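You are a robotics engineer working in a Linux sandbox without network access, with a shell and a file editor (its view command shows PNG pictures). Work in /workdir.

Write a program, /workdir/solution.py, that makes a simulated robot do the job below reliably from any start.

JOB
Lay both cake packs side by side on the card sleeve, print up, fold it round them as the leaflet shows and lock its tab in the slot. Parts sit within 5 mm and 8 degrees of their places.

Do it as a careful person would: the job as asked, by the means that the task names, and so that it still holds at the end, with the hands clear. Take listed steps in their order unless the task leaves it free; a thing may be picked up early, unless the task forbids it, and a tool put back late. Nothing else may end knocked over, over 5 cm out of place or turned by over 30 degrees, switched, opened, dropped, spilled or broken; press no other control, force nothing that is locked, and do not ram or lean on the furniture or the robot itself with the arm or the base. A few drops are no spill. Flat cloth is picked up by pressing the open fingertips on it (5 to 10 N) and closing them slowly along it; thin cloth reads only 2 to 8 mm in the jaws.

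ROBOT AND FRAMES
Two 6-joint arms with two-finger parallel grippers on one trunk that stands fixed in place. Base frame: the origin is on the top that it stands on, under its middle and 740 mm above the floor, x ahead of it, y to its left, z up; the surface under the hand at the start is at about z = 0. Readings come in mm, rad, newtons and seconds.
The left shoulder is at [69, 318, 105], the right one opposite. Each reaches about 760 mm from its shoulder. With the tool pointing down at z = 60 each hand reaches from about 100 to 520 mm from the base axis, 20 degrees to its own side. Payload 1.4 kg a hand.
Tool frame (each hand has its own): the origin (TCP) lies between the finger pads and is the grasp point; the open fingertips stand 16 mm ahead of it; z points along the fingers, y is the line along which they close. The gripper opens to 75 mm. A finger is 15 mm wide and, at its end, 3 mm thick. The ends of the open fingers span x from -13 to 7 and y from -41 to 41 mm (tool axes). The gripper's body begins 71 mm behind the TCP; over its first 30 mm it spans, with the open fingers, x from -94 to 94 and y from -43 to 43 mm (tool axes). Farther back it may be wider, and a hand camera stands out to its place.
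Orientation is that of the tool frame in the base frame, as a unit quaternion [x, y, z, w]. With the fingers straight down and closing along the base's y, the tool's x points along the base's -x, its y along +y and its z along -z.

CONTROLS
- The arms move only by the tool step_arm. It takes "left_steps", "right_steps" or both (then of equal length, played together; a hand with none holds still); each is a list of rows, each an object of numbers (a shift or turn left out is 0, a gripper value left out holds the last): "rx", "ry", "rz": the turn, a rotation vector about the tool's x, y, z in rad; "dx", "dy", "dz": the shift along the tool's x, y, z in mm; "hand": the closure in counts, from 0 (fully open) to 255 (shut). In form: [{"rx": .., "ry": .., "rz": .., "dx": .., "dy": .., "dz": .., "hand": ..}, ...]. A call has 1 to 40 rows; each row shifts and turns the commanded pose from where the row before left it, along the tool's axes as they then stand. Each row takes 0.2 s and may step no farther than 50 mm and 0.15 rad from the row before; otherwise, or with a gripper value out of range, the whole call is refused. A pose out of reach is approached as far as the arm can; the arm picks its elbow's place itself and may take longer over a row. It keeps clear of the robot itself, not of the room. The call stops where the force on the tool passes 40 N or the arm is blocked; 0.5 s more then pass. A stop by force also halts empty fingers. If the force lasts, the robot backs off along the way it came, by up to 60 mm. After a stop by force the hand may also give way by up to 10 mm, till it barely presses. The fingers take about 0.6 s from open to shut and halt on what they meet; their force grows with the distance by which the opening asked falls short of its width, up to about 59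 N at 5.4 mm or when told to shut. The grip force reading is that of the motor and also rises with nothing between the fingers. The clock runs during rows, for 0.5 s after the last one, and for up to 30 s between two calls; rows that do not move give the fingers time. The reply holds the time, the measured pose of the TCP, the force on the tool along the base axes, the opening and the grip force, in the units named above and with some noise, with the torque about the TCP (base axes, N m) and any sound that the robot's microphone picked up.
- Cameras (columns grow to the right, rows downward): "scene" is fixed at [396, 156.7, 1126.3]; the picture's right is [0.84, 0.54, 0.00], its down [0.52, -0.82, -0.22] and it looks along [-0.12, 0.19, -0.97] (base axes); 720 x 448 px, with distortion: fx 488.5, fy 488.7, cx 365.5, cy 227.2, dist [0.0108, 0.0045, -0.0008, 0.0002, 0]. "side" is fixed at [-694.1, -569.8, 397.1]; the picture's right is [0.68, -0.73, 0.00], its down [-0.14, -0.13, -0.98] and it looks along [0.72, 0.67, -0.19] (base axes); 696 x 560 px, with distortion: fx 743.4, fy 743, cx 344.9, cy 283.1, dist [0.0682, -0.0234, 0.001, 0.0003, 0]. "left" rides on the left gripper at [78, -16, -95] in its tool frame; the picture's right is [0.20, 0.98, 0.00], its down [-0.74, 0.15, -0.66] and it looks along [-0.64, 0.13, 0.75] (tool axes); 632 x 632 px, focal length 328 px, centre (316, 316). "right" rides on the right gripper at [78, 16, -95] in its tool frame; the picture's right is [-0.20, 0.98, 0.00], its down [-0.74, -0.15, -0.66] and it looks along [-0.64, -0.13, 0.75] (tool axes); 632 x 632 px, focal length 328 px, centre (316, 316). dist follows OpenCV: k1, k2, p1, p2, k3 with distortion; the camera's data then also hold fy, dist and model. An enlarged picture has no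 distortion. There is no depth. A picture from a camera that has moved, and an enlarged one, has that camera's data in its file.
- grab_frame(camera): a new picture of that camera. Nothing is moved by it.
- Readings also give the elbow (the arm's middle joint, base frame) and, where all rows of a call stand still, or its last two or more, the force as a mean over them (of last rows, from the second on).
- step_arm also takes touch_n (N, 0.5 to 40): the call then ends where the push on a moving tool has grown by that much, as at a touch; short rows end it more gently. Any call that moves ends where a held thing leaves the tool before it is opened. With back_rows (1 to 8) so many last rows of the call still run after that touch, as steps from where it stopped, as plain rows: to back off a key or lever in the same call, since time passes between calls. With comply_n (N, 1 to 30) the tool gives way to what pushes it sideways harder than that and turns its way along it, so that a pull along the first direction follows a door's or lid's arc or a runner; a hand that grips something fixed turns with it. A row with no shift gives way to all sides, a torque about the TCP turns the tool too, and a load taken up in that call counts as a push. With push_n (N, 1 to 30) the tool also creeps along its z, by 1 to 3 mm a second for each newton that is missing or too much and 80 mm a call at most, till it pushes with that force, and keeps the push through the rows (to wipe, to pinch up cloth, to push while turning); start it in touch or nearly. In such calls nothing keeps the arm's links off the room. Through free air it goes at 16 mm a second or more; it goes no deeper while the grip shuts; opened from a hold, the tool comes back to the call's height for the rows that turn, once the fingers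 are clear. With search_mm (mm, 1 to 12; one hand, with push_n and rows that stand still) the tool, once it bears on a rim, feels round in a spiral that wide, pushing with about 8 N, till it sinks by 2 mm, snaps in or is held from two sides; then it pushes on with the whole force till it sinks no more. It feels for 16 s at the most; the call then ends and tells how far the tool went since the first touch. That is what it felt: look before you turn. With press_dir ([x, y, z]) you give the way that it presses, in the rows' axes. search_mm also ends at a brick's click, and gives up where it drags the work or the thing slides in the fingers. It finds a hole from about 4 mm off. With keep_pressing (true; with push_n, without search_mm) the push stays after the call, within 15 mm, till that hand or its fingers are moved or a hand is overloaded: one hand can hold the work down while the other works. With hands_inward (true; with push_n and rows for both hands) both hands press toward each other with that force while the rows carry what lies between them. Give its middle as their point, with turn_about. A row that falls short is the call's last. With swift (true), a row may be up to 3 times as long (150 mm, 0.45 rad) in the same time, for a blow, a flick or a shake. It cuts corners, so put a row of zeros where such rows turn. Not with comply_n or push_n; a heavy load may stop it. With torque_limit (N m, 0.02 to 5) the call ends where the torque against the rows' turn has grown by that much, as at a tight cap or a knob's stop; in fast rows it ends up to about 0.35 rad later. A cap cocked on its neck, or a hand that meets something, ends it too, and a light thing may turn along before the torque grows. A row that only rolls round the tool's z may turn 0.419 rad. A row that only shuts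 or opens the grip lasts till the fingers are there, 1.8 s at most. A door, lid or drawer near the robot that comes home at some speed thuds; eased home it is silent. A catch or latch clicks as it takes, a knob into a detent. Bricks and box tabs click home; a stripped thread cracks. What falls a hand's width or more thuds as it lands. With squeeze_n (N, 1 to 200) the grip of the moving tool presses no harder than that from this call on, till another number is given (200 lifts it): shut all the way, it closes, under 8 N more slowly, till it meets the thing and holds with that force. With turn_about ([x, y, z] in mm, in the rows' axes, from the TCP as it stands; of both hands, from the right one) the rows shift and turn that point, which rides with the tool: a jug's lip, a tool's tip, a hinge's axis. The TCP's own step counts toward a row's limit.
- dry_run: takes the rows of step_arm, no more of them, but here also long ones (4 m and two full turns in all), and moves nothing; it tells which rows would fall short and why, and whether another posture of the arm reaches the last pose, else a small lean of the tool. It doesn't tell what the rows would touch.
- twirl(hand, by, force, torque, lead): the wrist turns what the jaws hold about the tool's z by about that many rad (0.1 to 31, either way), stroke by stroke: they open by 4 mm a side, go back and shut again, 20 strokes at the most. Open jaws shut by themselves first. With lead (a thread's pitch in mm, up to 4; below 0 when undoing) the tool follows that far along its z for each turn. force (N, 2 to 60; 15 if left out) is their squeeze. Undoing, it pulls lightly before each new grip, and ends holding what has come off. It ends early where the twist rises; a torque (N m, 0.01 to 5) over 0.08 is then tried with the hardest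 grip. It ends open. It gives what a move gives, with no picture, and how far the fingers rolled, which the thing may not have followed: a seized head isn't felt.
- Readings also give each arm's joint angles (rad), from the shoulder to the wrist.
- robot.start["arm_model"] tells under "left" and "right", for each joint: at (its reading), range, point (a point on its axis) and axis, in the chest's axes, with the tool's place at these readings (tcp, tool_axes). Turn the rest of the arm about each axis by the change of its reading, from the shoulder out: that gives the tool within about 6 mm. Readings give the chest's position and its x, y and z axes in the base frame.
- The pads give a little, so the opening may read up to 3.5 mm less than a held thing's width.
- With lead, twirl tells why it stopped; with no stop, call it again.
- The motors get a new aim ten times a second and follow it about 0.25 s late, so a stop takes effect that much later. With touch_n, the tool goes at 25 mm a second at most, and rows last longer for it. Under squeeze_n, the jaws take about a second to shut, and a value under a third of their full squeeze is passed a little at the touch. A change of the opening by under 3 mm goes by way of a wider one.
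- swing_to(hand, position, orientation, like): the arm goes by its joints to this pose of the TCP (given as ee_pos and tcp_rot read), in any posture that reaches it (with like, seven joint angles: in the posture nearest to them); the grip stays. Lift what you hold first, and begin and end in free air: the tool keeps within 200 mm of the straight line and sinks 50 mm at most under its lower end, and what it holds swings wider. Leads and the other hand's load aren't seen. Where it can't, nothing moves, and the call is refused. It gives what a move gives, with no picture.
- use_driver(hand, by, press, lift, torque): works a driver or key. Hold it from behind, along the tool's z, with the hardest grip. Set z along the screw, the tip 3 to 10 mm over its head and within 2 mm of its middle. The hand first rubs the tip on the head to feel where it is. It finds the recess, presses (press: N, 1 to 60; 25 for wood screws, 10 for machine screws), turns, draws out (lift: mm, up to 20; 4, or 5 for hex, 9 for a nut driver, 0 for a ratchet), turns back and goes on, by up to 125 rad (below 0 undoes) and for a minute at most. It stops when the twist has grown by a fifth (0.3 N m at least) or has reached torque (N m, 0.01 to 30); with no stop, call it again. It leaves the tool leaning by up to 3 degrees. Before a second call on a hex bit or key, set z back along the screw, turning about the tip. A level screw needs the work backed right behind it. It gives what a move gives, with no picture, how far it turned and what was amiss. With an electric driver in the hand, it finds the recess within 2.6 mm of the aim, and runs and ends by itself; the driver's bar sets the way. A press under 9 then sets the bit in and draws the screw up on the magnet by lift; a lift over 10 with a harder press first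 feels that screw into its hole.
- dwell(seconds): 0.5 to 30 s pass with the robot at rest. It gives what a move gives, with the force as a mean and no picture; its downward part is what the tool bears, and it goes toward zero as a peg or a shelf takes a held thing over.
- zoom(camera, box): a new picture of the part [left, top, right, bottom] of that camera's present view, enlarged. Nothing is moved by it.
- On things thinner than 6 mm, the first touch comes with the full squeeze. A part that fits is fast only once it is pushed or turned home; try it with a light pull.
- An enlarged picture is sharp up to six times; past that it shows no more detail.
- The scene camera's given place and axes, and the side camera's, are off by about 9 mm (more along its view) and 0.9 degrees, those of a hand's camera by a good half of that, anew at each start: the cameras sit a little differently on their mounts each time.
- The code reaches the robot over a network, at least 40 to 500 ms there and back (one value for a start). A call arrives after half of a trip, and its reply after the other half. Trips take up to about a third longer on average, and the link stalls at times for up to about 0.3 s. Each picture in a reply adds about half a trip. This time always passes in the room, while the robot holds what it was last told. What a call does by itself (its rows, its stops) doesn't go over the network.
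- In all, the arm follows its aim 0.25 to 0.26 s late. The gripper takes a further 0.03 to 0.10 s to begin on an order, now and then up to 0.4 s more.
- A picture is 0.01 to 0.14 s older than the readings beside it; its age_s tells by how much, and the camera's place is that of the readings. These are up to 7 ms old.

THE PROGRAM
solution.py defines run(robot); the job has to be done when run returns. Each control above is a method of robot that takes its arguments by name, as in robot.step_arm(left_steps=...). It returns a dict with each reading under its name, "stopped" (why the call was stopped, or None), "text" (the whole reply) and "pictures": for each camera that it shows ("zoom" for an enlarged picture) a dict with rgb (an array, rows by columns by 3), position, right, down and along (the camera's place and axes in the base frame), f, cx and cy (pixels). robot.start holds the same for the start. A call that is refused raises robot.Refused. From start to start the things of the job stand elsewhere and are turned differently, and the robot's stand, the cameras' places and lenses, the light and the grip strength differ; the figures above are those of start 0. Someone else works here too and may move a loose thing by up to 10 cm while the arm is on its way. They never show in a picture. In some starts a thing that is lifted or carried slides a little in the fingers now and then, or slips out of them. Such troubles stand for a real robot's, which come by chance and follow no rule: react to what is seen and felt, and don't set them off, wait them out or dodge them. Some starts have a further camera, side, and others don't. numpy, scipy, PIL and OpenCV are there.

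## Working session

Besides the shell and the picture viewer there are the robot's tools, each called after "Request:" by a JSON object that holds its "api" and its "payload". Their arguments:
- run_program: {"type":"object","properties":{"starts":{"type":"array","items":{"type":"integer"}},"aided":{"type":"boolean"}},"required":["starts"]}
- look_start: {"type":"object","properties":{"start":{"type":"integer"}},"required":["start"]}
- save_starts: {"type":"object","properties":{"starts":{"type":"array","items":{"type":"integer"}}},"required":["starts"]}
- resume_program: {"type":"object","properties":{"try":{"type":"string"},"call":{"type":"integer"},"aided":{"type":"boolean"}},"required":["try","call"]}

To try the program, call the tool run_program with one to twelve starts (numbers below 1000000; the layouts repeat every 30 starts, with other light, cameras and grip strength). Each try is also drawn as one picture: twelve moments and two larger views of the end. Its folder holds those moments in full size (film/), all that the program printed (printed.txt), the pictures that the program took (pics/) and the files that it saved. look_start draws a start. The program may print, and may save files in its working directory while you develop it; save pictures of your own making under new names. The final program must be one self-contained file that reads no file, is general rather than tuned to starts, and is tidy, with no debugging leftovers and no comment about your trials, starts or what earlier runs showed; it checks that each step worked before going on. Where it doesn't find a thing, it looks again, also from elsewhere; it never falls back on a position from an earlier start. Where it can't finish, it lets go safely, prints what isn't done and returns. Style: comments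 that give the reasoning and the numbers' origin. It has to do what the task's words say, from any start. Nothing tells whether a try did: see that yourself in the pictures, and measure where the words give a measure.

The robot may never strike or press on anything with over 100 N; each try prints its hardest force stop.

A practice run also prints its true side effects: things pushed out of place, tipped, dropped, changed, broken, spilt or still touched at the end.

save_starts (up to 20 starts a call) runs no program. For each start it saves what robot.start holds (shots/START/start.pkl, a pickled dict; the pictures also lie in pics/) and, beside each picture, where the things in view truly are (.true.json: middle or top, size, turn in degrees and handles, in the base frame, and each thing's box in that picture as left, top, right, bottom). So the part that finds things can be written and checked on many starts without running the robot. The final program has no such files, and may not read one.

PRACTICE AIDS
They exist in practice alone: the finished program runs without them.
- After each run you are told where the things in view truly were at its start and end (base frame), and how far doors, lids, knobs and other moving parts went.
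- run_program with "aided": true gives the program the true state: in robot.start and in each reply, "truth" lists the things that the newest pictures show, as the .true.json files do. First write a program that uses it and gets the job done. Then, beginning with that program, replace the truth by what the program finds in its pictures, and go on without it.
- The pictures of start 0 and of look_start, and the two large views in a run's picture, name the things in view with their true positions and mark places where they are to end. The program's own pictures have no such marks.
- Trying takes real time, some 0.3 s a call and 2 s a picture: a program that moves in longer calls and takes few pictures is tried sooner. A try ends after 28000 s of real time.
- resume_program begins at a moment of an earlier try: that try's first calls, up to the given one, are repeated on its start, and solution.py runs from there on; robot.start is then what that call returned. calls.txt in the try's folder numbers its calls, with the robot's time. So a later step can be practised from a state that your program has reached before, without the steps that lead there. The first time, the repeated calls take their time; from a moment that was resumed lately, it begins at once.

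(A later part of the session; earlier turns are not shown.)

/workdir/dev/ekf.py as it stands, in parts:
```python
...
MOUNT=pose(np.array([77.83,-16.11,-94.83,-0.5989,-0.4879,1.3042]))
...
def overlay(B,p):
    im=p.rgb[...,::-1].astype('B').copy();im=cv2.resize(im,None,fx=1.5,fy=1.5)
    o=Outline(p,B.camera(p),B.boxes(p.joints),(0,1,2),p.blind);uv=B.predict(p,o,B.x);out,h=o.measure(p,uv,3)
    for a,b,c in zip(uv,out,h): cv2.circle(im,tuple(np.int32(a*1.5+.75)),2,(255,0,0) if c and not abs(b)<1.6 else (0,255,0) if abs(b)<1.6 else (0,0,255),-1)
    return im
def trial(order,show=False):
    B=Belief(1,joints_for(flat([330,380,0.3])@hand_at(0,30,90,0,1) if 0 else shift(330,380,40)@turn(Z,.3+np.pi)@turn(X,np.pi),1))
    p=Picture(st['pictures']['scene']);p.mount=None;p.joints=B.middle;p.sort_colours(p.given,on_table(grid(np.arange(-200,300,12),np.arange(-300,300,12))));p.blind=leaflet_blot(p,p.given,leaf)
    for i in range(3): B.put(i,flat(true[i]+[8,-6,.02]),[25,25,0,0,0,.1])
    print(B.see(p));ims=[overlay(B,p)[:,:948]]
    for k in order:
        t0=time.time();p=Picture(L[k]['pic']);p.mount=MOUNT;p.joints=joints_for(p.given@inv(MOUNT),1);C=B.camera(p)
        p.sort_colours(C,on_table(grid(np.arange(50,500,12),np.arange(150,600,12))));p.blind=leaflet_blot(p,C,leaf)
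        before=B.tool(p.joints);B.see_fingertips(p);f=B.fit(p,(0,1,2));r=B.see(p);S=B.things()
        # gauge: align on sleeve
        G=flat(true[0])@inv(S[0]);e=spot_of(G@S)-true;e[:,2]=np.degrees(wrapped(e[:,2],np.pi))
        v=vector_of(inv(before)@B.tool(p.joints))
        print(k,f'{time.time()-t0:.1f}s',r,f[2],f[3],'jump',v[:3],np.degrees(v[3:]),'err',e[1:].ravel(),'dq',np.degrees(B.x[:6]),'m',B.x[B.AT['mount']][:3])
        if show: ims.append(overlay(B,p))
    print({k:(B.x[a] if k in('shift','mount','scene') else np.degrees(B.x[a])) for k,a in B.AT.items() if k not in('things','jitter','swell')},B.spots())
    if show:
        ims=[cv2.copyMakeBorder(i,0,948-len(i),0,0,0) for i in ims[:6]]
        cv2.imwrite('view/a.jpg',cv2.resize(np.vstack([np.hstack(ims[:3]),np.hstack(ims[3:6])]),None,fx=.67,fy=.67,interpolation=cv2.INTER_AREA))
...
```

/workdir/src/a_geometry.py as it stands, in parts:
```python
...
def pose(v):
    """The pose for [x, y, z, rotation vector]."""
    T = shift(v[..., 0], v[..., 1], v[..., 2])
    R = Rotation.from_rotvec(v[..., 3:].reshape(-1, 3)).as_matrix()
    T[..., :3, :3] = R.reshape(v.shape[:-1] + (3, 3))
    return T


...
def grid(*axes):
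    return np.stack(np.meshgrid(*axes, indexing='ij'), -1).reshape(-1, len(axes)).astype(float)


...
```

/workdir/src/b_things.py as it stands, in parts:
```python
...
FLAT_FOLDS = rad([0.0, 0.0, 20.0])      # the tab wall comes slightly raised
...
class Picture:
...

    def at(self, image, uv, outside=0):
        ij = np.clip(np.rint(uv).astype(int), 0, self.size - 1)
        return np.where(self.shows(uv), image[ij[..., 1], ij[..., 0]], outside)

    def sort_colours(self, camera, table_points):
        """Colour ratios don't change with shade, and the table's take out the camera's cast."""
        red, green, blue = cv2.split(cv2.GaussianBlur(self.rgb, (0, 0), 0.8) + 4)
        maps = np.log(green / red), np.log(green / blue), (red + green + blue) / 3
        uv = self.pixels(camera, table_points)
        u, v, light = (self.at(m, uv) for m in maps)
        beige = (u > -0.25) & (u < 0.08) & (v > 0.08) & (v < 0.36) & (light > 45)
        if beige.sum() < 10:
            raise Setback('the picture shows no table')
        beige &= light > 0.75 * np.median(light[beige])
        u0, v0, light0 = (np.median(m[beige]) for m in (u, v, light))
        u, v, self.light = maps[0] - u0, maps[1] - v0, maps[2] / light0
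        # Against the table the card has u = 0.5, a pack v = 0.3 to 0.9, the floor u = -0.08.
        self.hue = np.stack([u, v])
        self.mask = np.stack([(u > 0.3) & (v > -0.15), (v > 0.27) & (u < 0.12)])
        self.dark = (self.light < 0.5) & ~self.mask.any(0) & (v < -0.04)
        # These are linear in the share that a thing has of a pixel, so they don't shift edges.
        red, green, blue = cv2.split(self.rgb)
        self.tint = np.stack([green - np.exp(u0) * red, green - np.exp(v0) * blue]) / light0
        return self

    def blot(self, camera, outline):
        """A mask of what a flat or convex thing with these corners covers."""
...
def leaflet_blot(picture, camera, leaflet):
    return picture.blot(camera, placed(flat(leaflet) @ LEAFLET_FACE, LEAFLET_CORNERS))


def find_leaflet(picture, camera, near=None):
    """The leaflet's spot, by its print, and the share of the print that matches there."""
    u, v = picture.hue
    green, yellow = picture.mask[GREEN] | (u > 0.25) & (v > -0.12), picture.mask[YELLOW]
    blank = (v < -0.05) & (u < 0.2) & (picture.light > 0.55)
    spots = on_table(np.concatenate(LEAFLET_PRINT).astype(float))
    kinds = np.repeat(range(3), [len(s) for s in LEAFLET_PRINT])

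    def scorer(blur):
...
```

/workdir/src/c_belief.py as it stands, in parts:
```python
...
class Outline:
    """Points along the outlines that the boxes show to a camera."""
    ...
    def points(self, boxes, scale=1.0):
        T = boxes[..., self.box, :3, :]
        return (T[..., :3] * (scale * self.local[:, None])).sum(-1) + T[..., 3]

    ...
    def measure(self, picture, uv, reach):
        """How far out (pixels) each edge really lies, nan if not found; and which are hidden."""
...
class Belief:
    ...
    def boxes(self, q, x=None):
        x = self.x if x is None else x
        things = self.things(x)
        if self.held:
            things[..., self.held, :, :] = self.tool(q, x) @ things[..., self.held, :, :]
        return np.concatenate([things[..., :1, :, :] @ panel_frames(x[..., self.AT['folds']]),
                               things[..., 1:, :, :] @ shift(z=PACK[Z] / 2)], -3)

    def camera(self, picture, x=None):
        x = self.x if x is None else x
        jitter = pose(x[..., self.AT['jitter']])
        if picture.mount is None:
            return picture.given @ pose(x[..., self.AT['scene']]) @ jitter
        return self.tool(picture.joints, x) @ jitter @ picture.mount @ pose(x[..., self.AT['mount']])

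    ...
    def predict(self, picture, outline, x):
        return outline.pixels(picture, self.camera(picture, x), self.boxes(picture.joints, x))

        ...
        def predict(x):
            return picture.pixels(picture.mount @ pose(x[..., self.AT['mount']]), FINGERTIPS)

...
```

View /workdir/view/a.jpg

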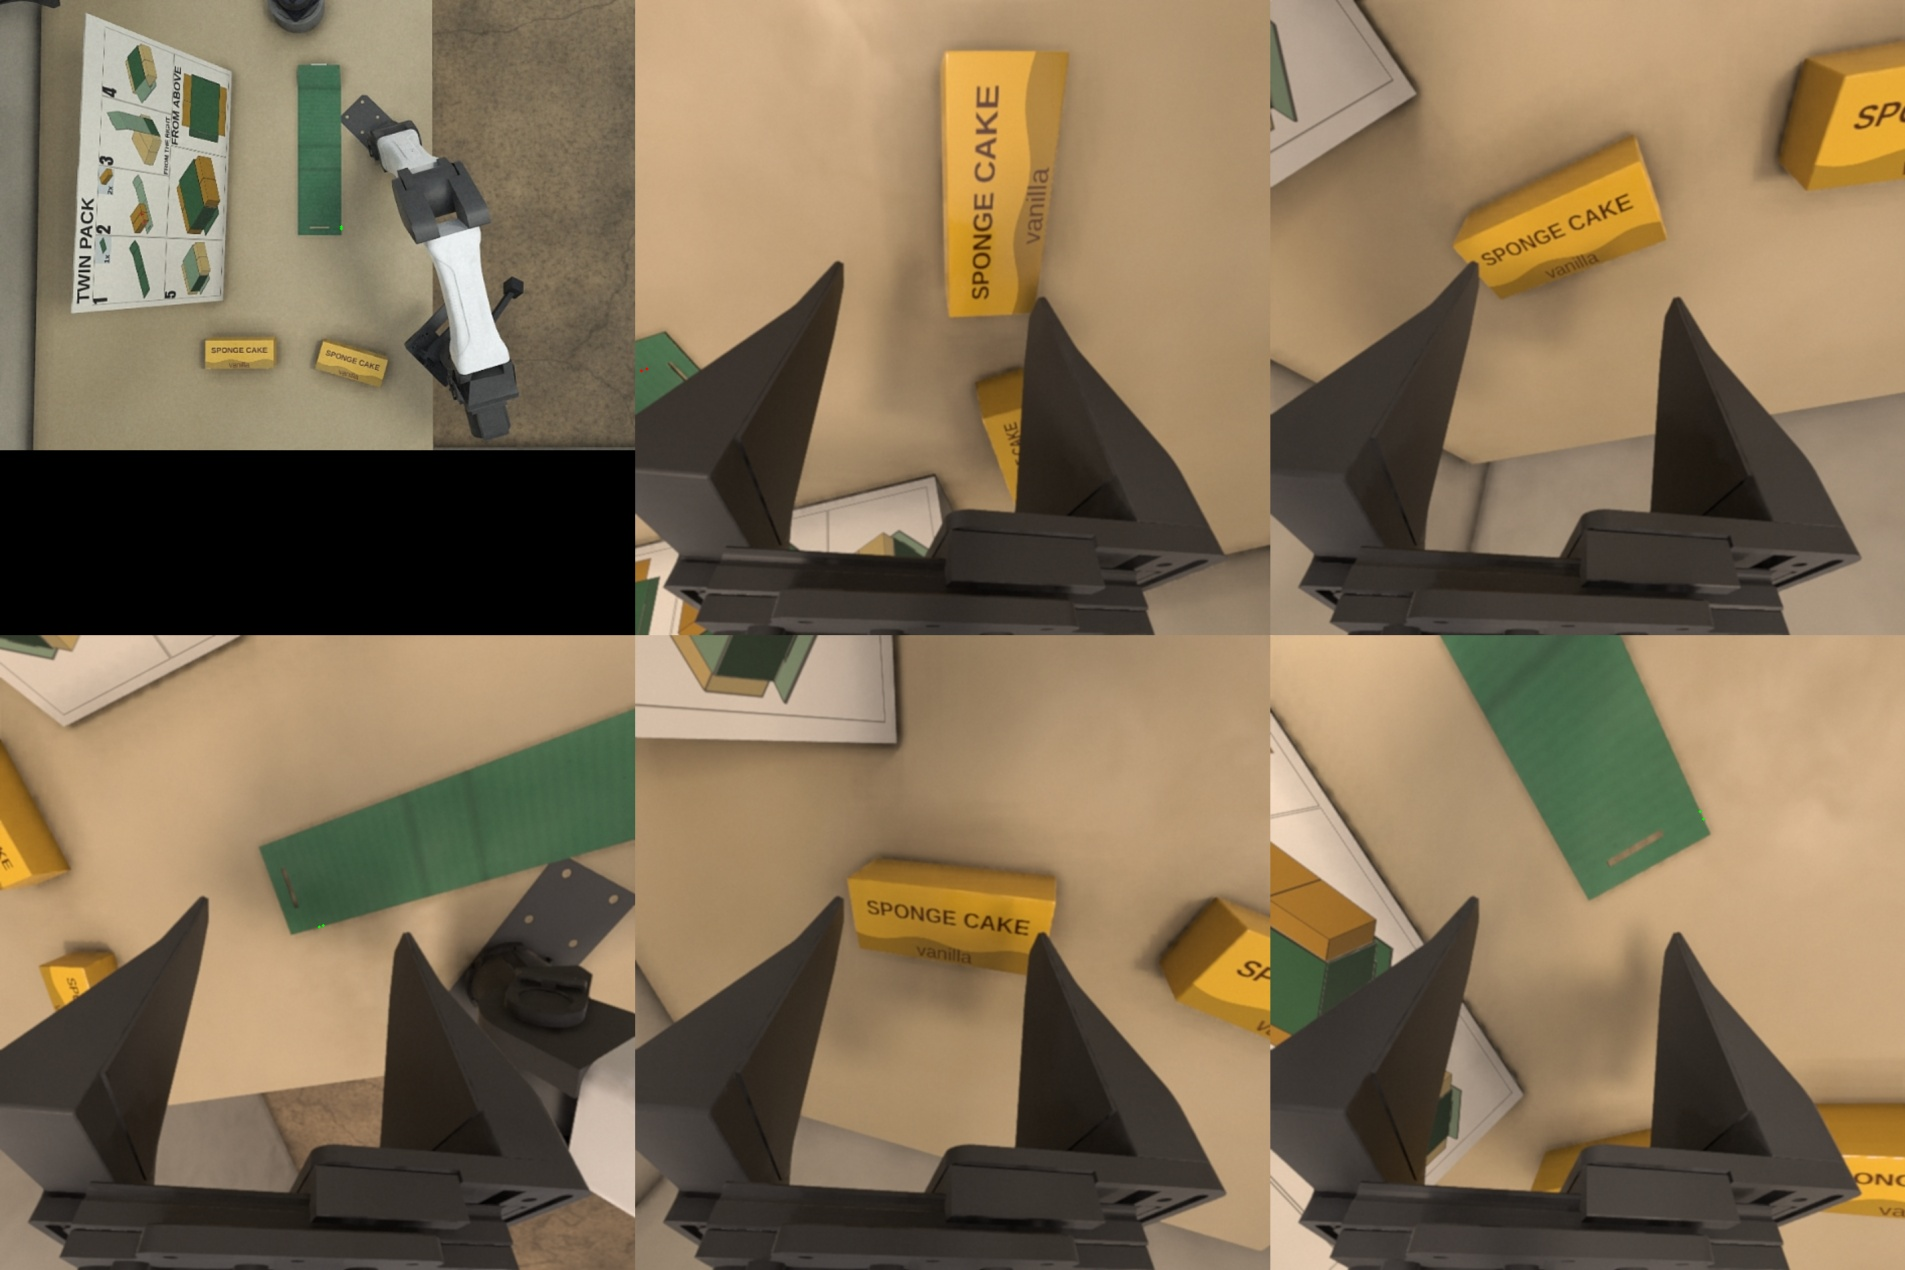

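```bash
cd /workdir; sed -i 's/def at(self, image, uv, outside=0):/def at(self, image, uv, outside=False):/' src/b_things.py; python3 dev/ekf.py
```

```text
({0, 1, 2}, set())
0 2.3s ({1, 2}, set()) [ 9 91 47] [ 13 103  72] jump [-21.5   1.7  13.5] [ 5.  -4.1  1.1] err [ 0.9 -2.3 -0.2 -0.6 -2.   0.1] dq [ 0.   0.7  0.8  3.8 -3.8  0.2] m [ 5.9 -1.9  2.2]
1 0.6s ({1, 2}, set()) [  0  43 102] [  0  43 102] jump [-4.3  5.6 -7.3] [0.5 0.2 0.5] err [ 1.3 -1.1 -0.2  0.9 -1.7  0.1] dq [-1.4 -1.  -0.3  6.4 -4.4 -1.8] m [ 3.7 -2.7  8.4]
2 0.7s ({0, 1, 2}, set()) [141  38  44] [141  39  44] jump [-3.1 -2.7 -5.3] [-0.5  0.5  0.1] err [ 1.6 -0.1 -0.2  1.4 -1.   0.1] dq [-1.2 -0.1 -0.2  5.5 -4.8 -1.8] m [ 3.3 -2.2  8.5]
3 0.4s ({1, 2}, set()) [ 0 41 95] [ 0 41 99] jump [-0.8  0.7 -0.5] [ 0.1 -0.4 -0. ] err [ 1.7  0.  -0.2  1.5 -1.   0. ] dq [-1.3  0.  -0.4  5.2 -4.8 -1.8] m [ 3.5 -2.1  8.6]
4 0.4s ({0, 1, 2}, set()) [84 21 36] [84 24 38] jump [ 3.   1.1 -0.7] [ 0.2  0.7 -0. ] err [ 2.   0.4 -0.2  1.9 -0.8 -0. ] dq [-1.1 -0.2  0.1  5.3 -4.9 -1.8] m [ 3.4 -2.3  8. ]
5 0.4s ({0, 1, 2}, set()) [24 84 36] [24 84 36] jump [-1.7 -1.  -2.1] [ 0.2  0.3 -0. ] err [ 2.2  0.5 -0.3  2.  -0.7  0. ] dq [-1.  -0.2  0.1  5.5 -5.1 -1.9] m [ 3.  -2.1  8.1]
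6 0.1s ({1, 2}, set()) [  0  47 104] [  0  53 104] jump [-0.   0.  -0.2] [ 0.1 -0.1 -0.1] err [ 2.2  0.5 -0.4  2.  -0.7  0. ] dq [-0.9 -0.2 -0.1  5.5 -5.1 -1.7] m [ 3.2 -2.2  7.9]
7 0.4s ({1, 2}, set()) [  0 104  88] [  0 104  88] jump [0.4 0.  0.5] [-0.  -0.1 -0.1] err [ 2.2  0.4 -0.4  1.9 -0.7 -0. ] dq [-1.  -0.3 -0.3  5.7 -5.1 -1.7] m [ 3.3 -2.2  7.9]
8 0.1s ({0, 1}, set()) [134 101   7] [134 101   8] jump [-0.  -1.3  0.3] [ 0.  -0.1 -0. ] err [ 2.   0.4 -0.4  1.8 -0.7  0. ] dq [-1.  -0.3  0.   5.5 -5.1 -1.7] m [ 3.4 -2.2  7.9]
9 1.1s ({0, 2}, {1}) [75 46 64] [ 75 104  84] jump [-0.3 -0.5 -0.1] [ 0.  -0.1 -0.1] err [ 2.   0.4 -0.4  1.8 -0.7  0. ] dq [-1.  -0.2 -0.1  5.4 -5.  -1.6] m [ 3.4 -2.2  7.9]
10 0.1s ({0}, set()) [158   0   0] [162   0   0] jump [ 0.9 -0.4  0.4] [-0.1  0.1  0.1] err [ 2.   0.3 -0.4  1.7 -0.8  0. ] dq [-1.  -0.5 -0.1  5.5 -5.  -1.5] m [ 3.5 -2.   7.8]
11 0.5s ({0, 1, 2}, set()) [98 71 70] [ 98 104  81] jump [ 0.2 -0.1 -0.1] [-0.1 -0.   0. ] err [ 2.   0.3 -0.4  1.7 -0.7  0. ] dq [-1.  -0.4 -0.2  5.6 -5.  -1.5] m [ 3.6 -2.   7.7]
12 0.1s ({0, 2}, set()) [ 30   0 104] [ 30   0 104] jump [0.3 0.1 0.2] [ 0.   0.1 -0. ] err [ 2.   0.3 -0.4  1.7 -0.7  0. ] dq [-1.  -0.3 -0.2  5.5 -4.9 -1.5] m [ 3.7 -1.9  7.5]
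13 0.1s ({0, 1, 2}, set()) [ 37 104  40] [ 37 104  40] jump [-0.9  0.4 -0.4] [0. 0. 0.] err [ 2.1  0.4 -0.4  1.6 -0.7  0. ] dq [-1.  -0.3 -0.2  5.6 -5.  -1.6] m [ 3.6 -1.9  7.5]
14 0.1s ({1, 2}, set()) [ 0 96 46] [ 0 97 46] jump [ 0.3 -0.2 -0. ] [ 0.1  0.  -0. ] err [ 2.1  0.4 -0.4  1.6 -0.7  0. ] dq [-1.  -0.3 -0.2  5.5 -4.9 -1.5] m [ 3.8 -1.8  7.5]
15 0.5s ({0, 2}, set()) [86  0 69] [ 86   0 104] jump [ 0.  0. -0.] [-0.  0.  0.] err [ 2.1  0.4 -0.4  1.6 -0.7  0. ] dq [-1.  -0.3 -0.2  5.5 -4.9 -1.5] m [ 3.8 -1.7  7.4]
16 0.2s ({0}, set()) [175   0   0] [183   0   0] jump [-0.1  0.2  0.1] [-0. -0.  0.] err [ 2.1  0.4 -0.4  1.6 -0.7  0. ] dq [-1.  -0.3 -0.2  5.5 -4.9 -1.5] m [ 3.8 -1.7  7.4]
17 0.1s ({1, 2}, set()) [ 10 104  93] [ 10 104  96] jump [-0.1 -0.2 -0. ] [ 0.   0.  -0.1] err [ 2.1  0.4 -0.5  1.6 -0.7 -0. ] dq [-1.  -0.3 -0.2  5.5 -4.9 -1.5] m [ 3.9 -1.7  7.5]
18 0.2s ({0, 1}, set()) [97 82  2] [97 92  2] jump [-0.  -0.2 -0. ] [ 0. -0. -0.] err [ 2.1  0.4 -0.4  1.6 -0.7  0. ] dq [-1.  -0.3 -0.2  5.5 -4.9 -1.5] m [ 3.9 -1.7  7.5]
19 0.2s ({2}, set()) [  0   0 103] [  0   0 104] jump [ 0.  -0.2  0.1] [ 0.  0. -0.] err [ 2.1  0.4 -0.4  1.6 -0.7  0. ] dq [-1.  -0.3 -0.2  5.5 -4.9 -1.5] m [ 3.9 -1.7  7.5]
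20 0.2s ({1, 2}, set()) [  0  55 104] [  0  55 104] jump [ 0.2  0.  -0.1] [-0.  0. -0.] err [ 2.1  0.4 -0.4  1.6 -0.7  0. ] dq [-1.  -0.3 -0.2  5.5 -4.9 -1.4] m [ 3.9 -1.7  7.5]
21 0.2s ({0, 2}, set()) [116   0  34] [116   0  35] jump [ 0.   0.1 -0.1] [-0. -0.  0.] err [ 2.1  0.4 -0.4  1.7 -0.7  0. ] dq [-1.  -0.3 -0.2  5.5 -4.9 -1.4] m [ 3.9 -1.7  7.5]
22 0.1s ({1}, set()) [  0 104   0] [  0 104   0] jump [-0.1 -0.3  0. ] [ 0.1 -0.  -0. ] err [ 2.2  0.5 -0.4  1.7 -0.7  0. ] dq [-1.  -0.3 -0.2  5.5 -4.9 -1.4] m [ 3.9 -1.7  7.4]
23 0.2s ({0, 1, 2}, set()) [ 31 104 103] [ 31 104 104] jump [-0.2  0.1  0. ] [0. 0. 0.] err [ 2.2  0.4 -0.5  1.7 -0.6  0. ] dq [-1.  -0.3 -0.1  5.4 -4.9 -1.4] m [ 4.  -1.7  7.4]
24 0.2s ({0, 1, 2}, set()) [ 54  92 103] [ 54  92 104] jump [-0.1  0.2  0.1] [ 0. -0.  0.] err [ 2.1  0.4 -0.5  1.7 -0.6  0. ] dq [-1.  -0.3 -0.1  5.3 -4.9 -1.4] m [ 4.  -1.8  7.3]
25 0.2s ({0}, set()) [159   0   0] [165   0   0] jump [0.  0.  0.1] [-0. -0. -0.] err [ 2.1  0.4 -0.5  1.7 -0.6  0. ] dq [-1.  -0.3 -0.   5.3 -4.9 -1.4] m [ 4.  -1.8  7.3]
26 0.7s ({0, 1, 2}, set()) [90 63 35] [90 69 56] jump [ 0.1  0.3 -0.1] [ 0. -0. -0.] err [ 2.2  0.4 -0.5  1.7 -0.6  0. ] dq [-1.  -0.3 -0.   5.3 -4.9 -1.4] m [ 4.  -1.8  7.3]
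27 0.2s ({1, 2}, set()) [  0 104  81] [  0 104  82] jump [ 0.1 -0.   0. ] [-0. -0. -0.] err [ 2.2  0.4 -0.5  1.7 -0.6  0. ] dq [-1.  -0.3 -0.   5.3 -4.9 -1.4] m [ 4.  -1.8  7.4]
28 0.2s ({1, 2}, set()) [  0  68 104] [  0  68 104] jump [ 0.  -0.1 -0. ] [ 0. -0.  0.] err [ 2.2  0.4 -0.5  1.7 -0.6  0.1] dq [-1.  -0.3 -0.   5.3 -4.9 -1.4] m [ 4.  -1.8  7.4]
29 0.2s ({0, 1}, set()) [114  20   0] [114  22   2] jump [ 0.1  0.  -0. ] [-0.  0.  0.] err [ 2.2  0.4 -0.5  1.7 -0.6  0.1] dq [-0.9 -0.3 -0.   5.3 -4.9 -1.4] m [ 4.  -1.8  7.4]
{'offsets': array([-0.9, -0.3, -0. ,  5.3, -4.9, -1.4]), 'sag': array([-0. ,  0.1, -0. ,  1. ,  0.7,  0. ]), 'gains': array([-0. ,  0.1,  0.1,  0.3, -0. , -0. ]), 'shift': array([11. , -8.3,  2.3]), 'mount': array([ 4. , -1.8,  7.4,  0. ,  0. ,  0. ]), 'scene': array([  3. ,  -2. , -24.7,  -0. ,   0. ,   0. ]), 'folds': array([ 0. ,  0. , 22.7])} [[234.9 285.5  -2.4]
 [400.  532.3   2.1]
 [526.  378.7   2.4]]
```

View /workdir/view/a.jpg

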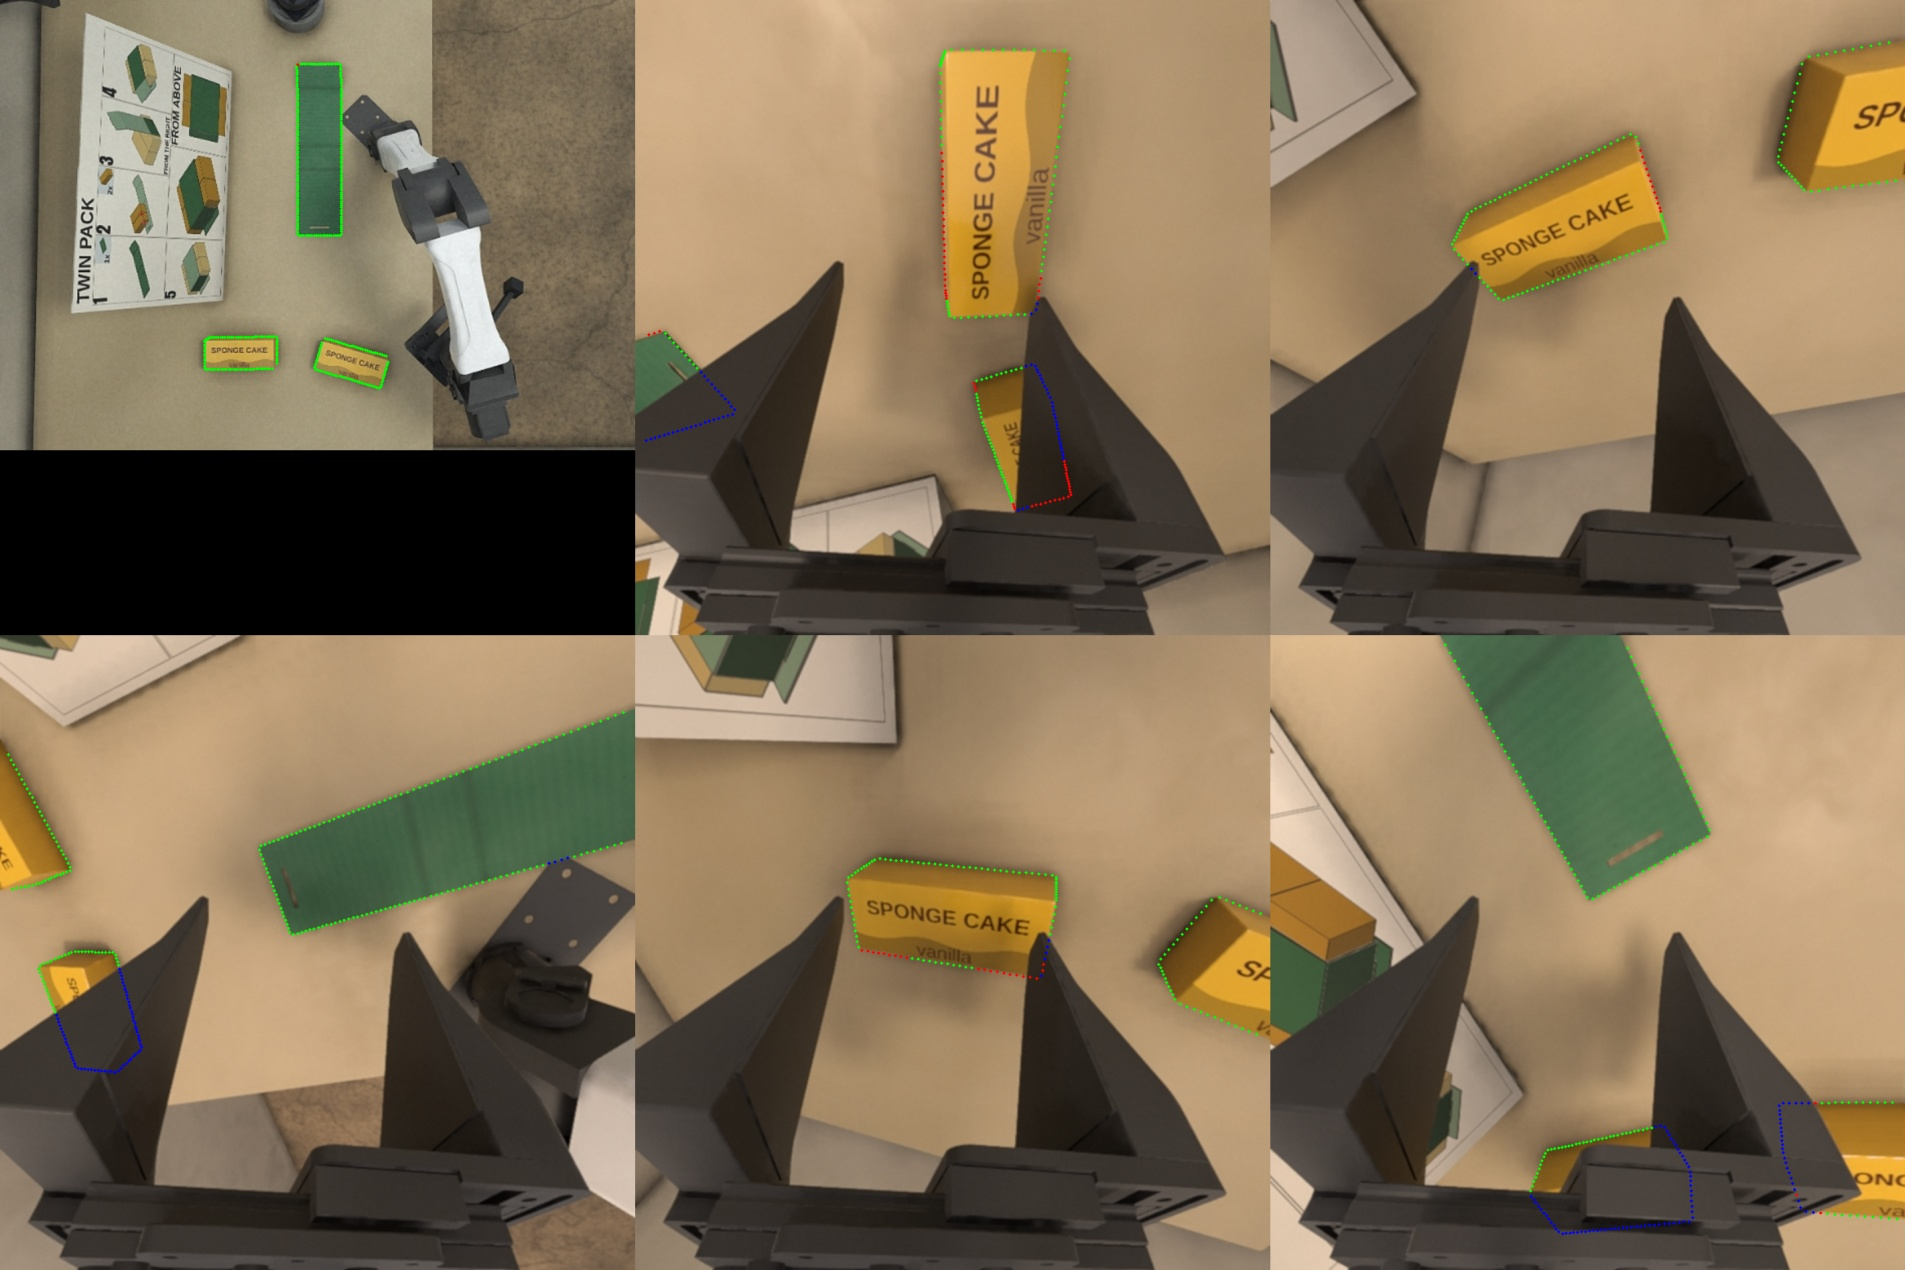

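```bash
cd /workdir; cat >> dev/ekf.py <<'EOF'
EOF
python3 - <<'EOF'
s=open('/workdir/dev/ekf.py').read()
s=s.replace("        if show: ims.append(overlay(B,p))","        pics.append(p)\n        if show: ims.append(overlay(B,p))").replace("    for k in order:","    pics=[]\n    for k in order:")
s=s.replace("    if show:\n        ims=[","""    R=[]
    B.x[B.AT['folds']]=FLAT_FOLDS
    for p in pics:
        o=Outline(p,B.camera(p),B.boxes(p.joints),(0,1,2),p.blind);uv=B.predict(p,o,B.x);out,h=o.measure(p,uv,4)
        d=norm(o.points(B.boxes(p.joints))-B.camera(p)[:3,3],axis=-1)
        R.append(np.c_[o.box,o.local,out,d])
    R=np.concatenate(R);R=R[np.isfinite(R[:,4])]
    def st_(n,m): print(n,m.sum(),'px %.2f sd %.2f'%(np.median(R[m,4]),R[m,4].std()),'near %.2f far %.2f'%(np.median(R[m&(R[:,5]<260),4]),np.median(R[m&(R[:,5]>330),4])))
    g=R[:,0]<4
    st_('green long top',g&(abs(R[:,2])==40)&(R[:,3]>0));st_('green long low',g&(abs(R[:,2])==40)&(R[:,3]<0));st_('slot end',(R[:,0]==0)&(R[:,1]==-60.5));st_('tail mid',(R[:,0]==3)&(R[:,1]>20)&(abs(R[:,2])<17));st_('tail out',(R[:,0]==3)&(R[:,1]>20)&(abs(R[:,2])>20))
    st_('y top long',~g&(R[:,3]==20)&(abs(R[:,2])==25));st_('y top end',~g&(R[:,3]==20)&(abs(R[:,1])==60));st_('y low long',~g&(R[:,3]==-20)&(abs(R[:,2])==25));st_('y low end',~g&(R[:,3]==-20)&(abs(R[:,1])==60));st_('y vert',~g&(abs(R[:,3])<20))
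    if show:\n        ims=[""")
s=s.replace("p.blind=leaflet_blot(p,C,leaf)\n","p.blind=leaflet_blot(p,C,leaf)|gripper_blot(p,MOUNT@pose(B.x[B.AT['mount']]),75)\n")
s=s.replace("    im=p.rgb[...,::-1].astype('B').copy();","    im=p.rgb[...,::-1].astype('B').copy();im[p.blind,2]=120;")
open('/workdir/dev/ekf.py','w').write(s)
s=open('/workdir/src/b_things.py').read()
s=s.replace('''def find_leaflet(''','''def gripper_blot(picture, mount, width):
    """A mask of what the fingers and the gripper's body hide from the hand's camera."""
    finger = np.array([[x, y, z] for back, thick, z in ((-7, 4, 17), (-66, 26, -48))
                       for x in (back, 8) for y in (-1, thick)]) + [0, width / 2, 0]
    parts = finger, finger * [1, -1, 1], grid([-92, 12], [-72, 72], [-46, -75])
    return np.any([picture.blot(mount, part) for part in parts], 0)


def find_leaflet(''')
s=s.replace("self.dark = (self.light < 0.5) & ~self.mask.any(0) & (v < -0.04)","self.dark = (self.light < np.where(v < -0.04, 0.5, 0.3)) & ~self.mask.any(0)")
open('/workdir/src/b_things.py','w').write(s)
EOF
python3 dev/ekf.py | tail -14 | cut -c1-250
```

```text
29 0.2s ({0}, set()) [114   2   0] [114   2   0] jump [0.1 0.  0. ] [-0. -0.  0.] err [ 2.1  0.2 -0.5  1.6 -0.7  0.1] dq [-1.1 -0.3 -0.1  5.6 -4.9 -1.5] m [ 4.1 -1.9  7.5]
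{'offsets': array([-1.1, -0.3, -0.1,  5.6, -4.9, -1.5]), 'sag': array([ 0. ,  0.1, -0.1,  1.1,  0.9,  0. ]), 'gains': array([-0. ,  0.1,  0.1,  0.1, -0.1,  0. ]), 'shift': array([10.9, -8.3,  2.3]), 'mount': array([ 4.1, -1.9,  7.5,  0. ,  0. , -0. ]
 [399.5 532.1   2.1]
 [525.8 379.    2.4]]
green long top 1052 px -0.23 sd 0.95 near -0.07 far -0.52
green long low 301 px -1.00 sd 0.80 near -1.07 far -1.20
slot end 353 px -0.57 sd 1.27 near -0.61 far 0.15
tail mid 16 px 1.14 sd 1.78 near nan far -0.28
tail out 19 px 0.19 sd 1.89 near nan far 0.19
y top long 739 px -0.61 sd 0.93 near -0.40 far -0.79
y top end 328 px -0.62 sd 1.31 near -0.41 far -0.94
y low long 744 px -1.10 sd 1.15 near -1.14 far -1.74
y low end 302 px -0.59 sd 1.23 near -0.97 far -0.87
y vert 507 px -0.98 sd 1.38 near -1.12 far -0.72
numpy/_core/fromnumeric.py:3860: RuntimeWarning: Mean of empty slice.
  return _methods._mean(a, axis=axis, dtype=dtype,
numpy/_core/_methods.py:144: RuntimeWarning: invalid value encountered in scalar divide
  ret = ret.dtype.type(ret / rcount)
```

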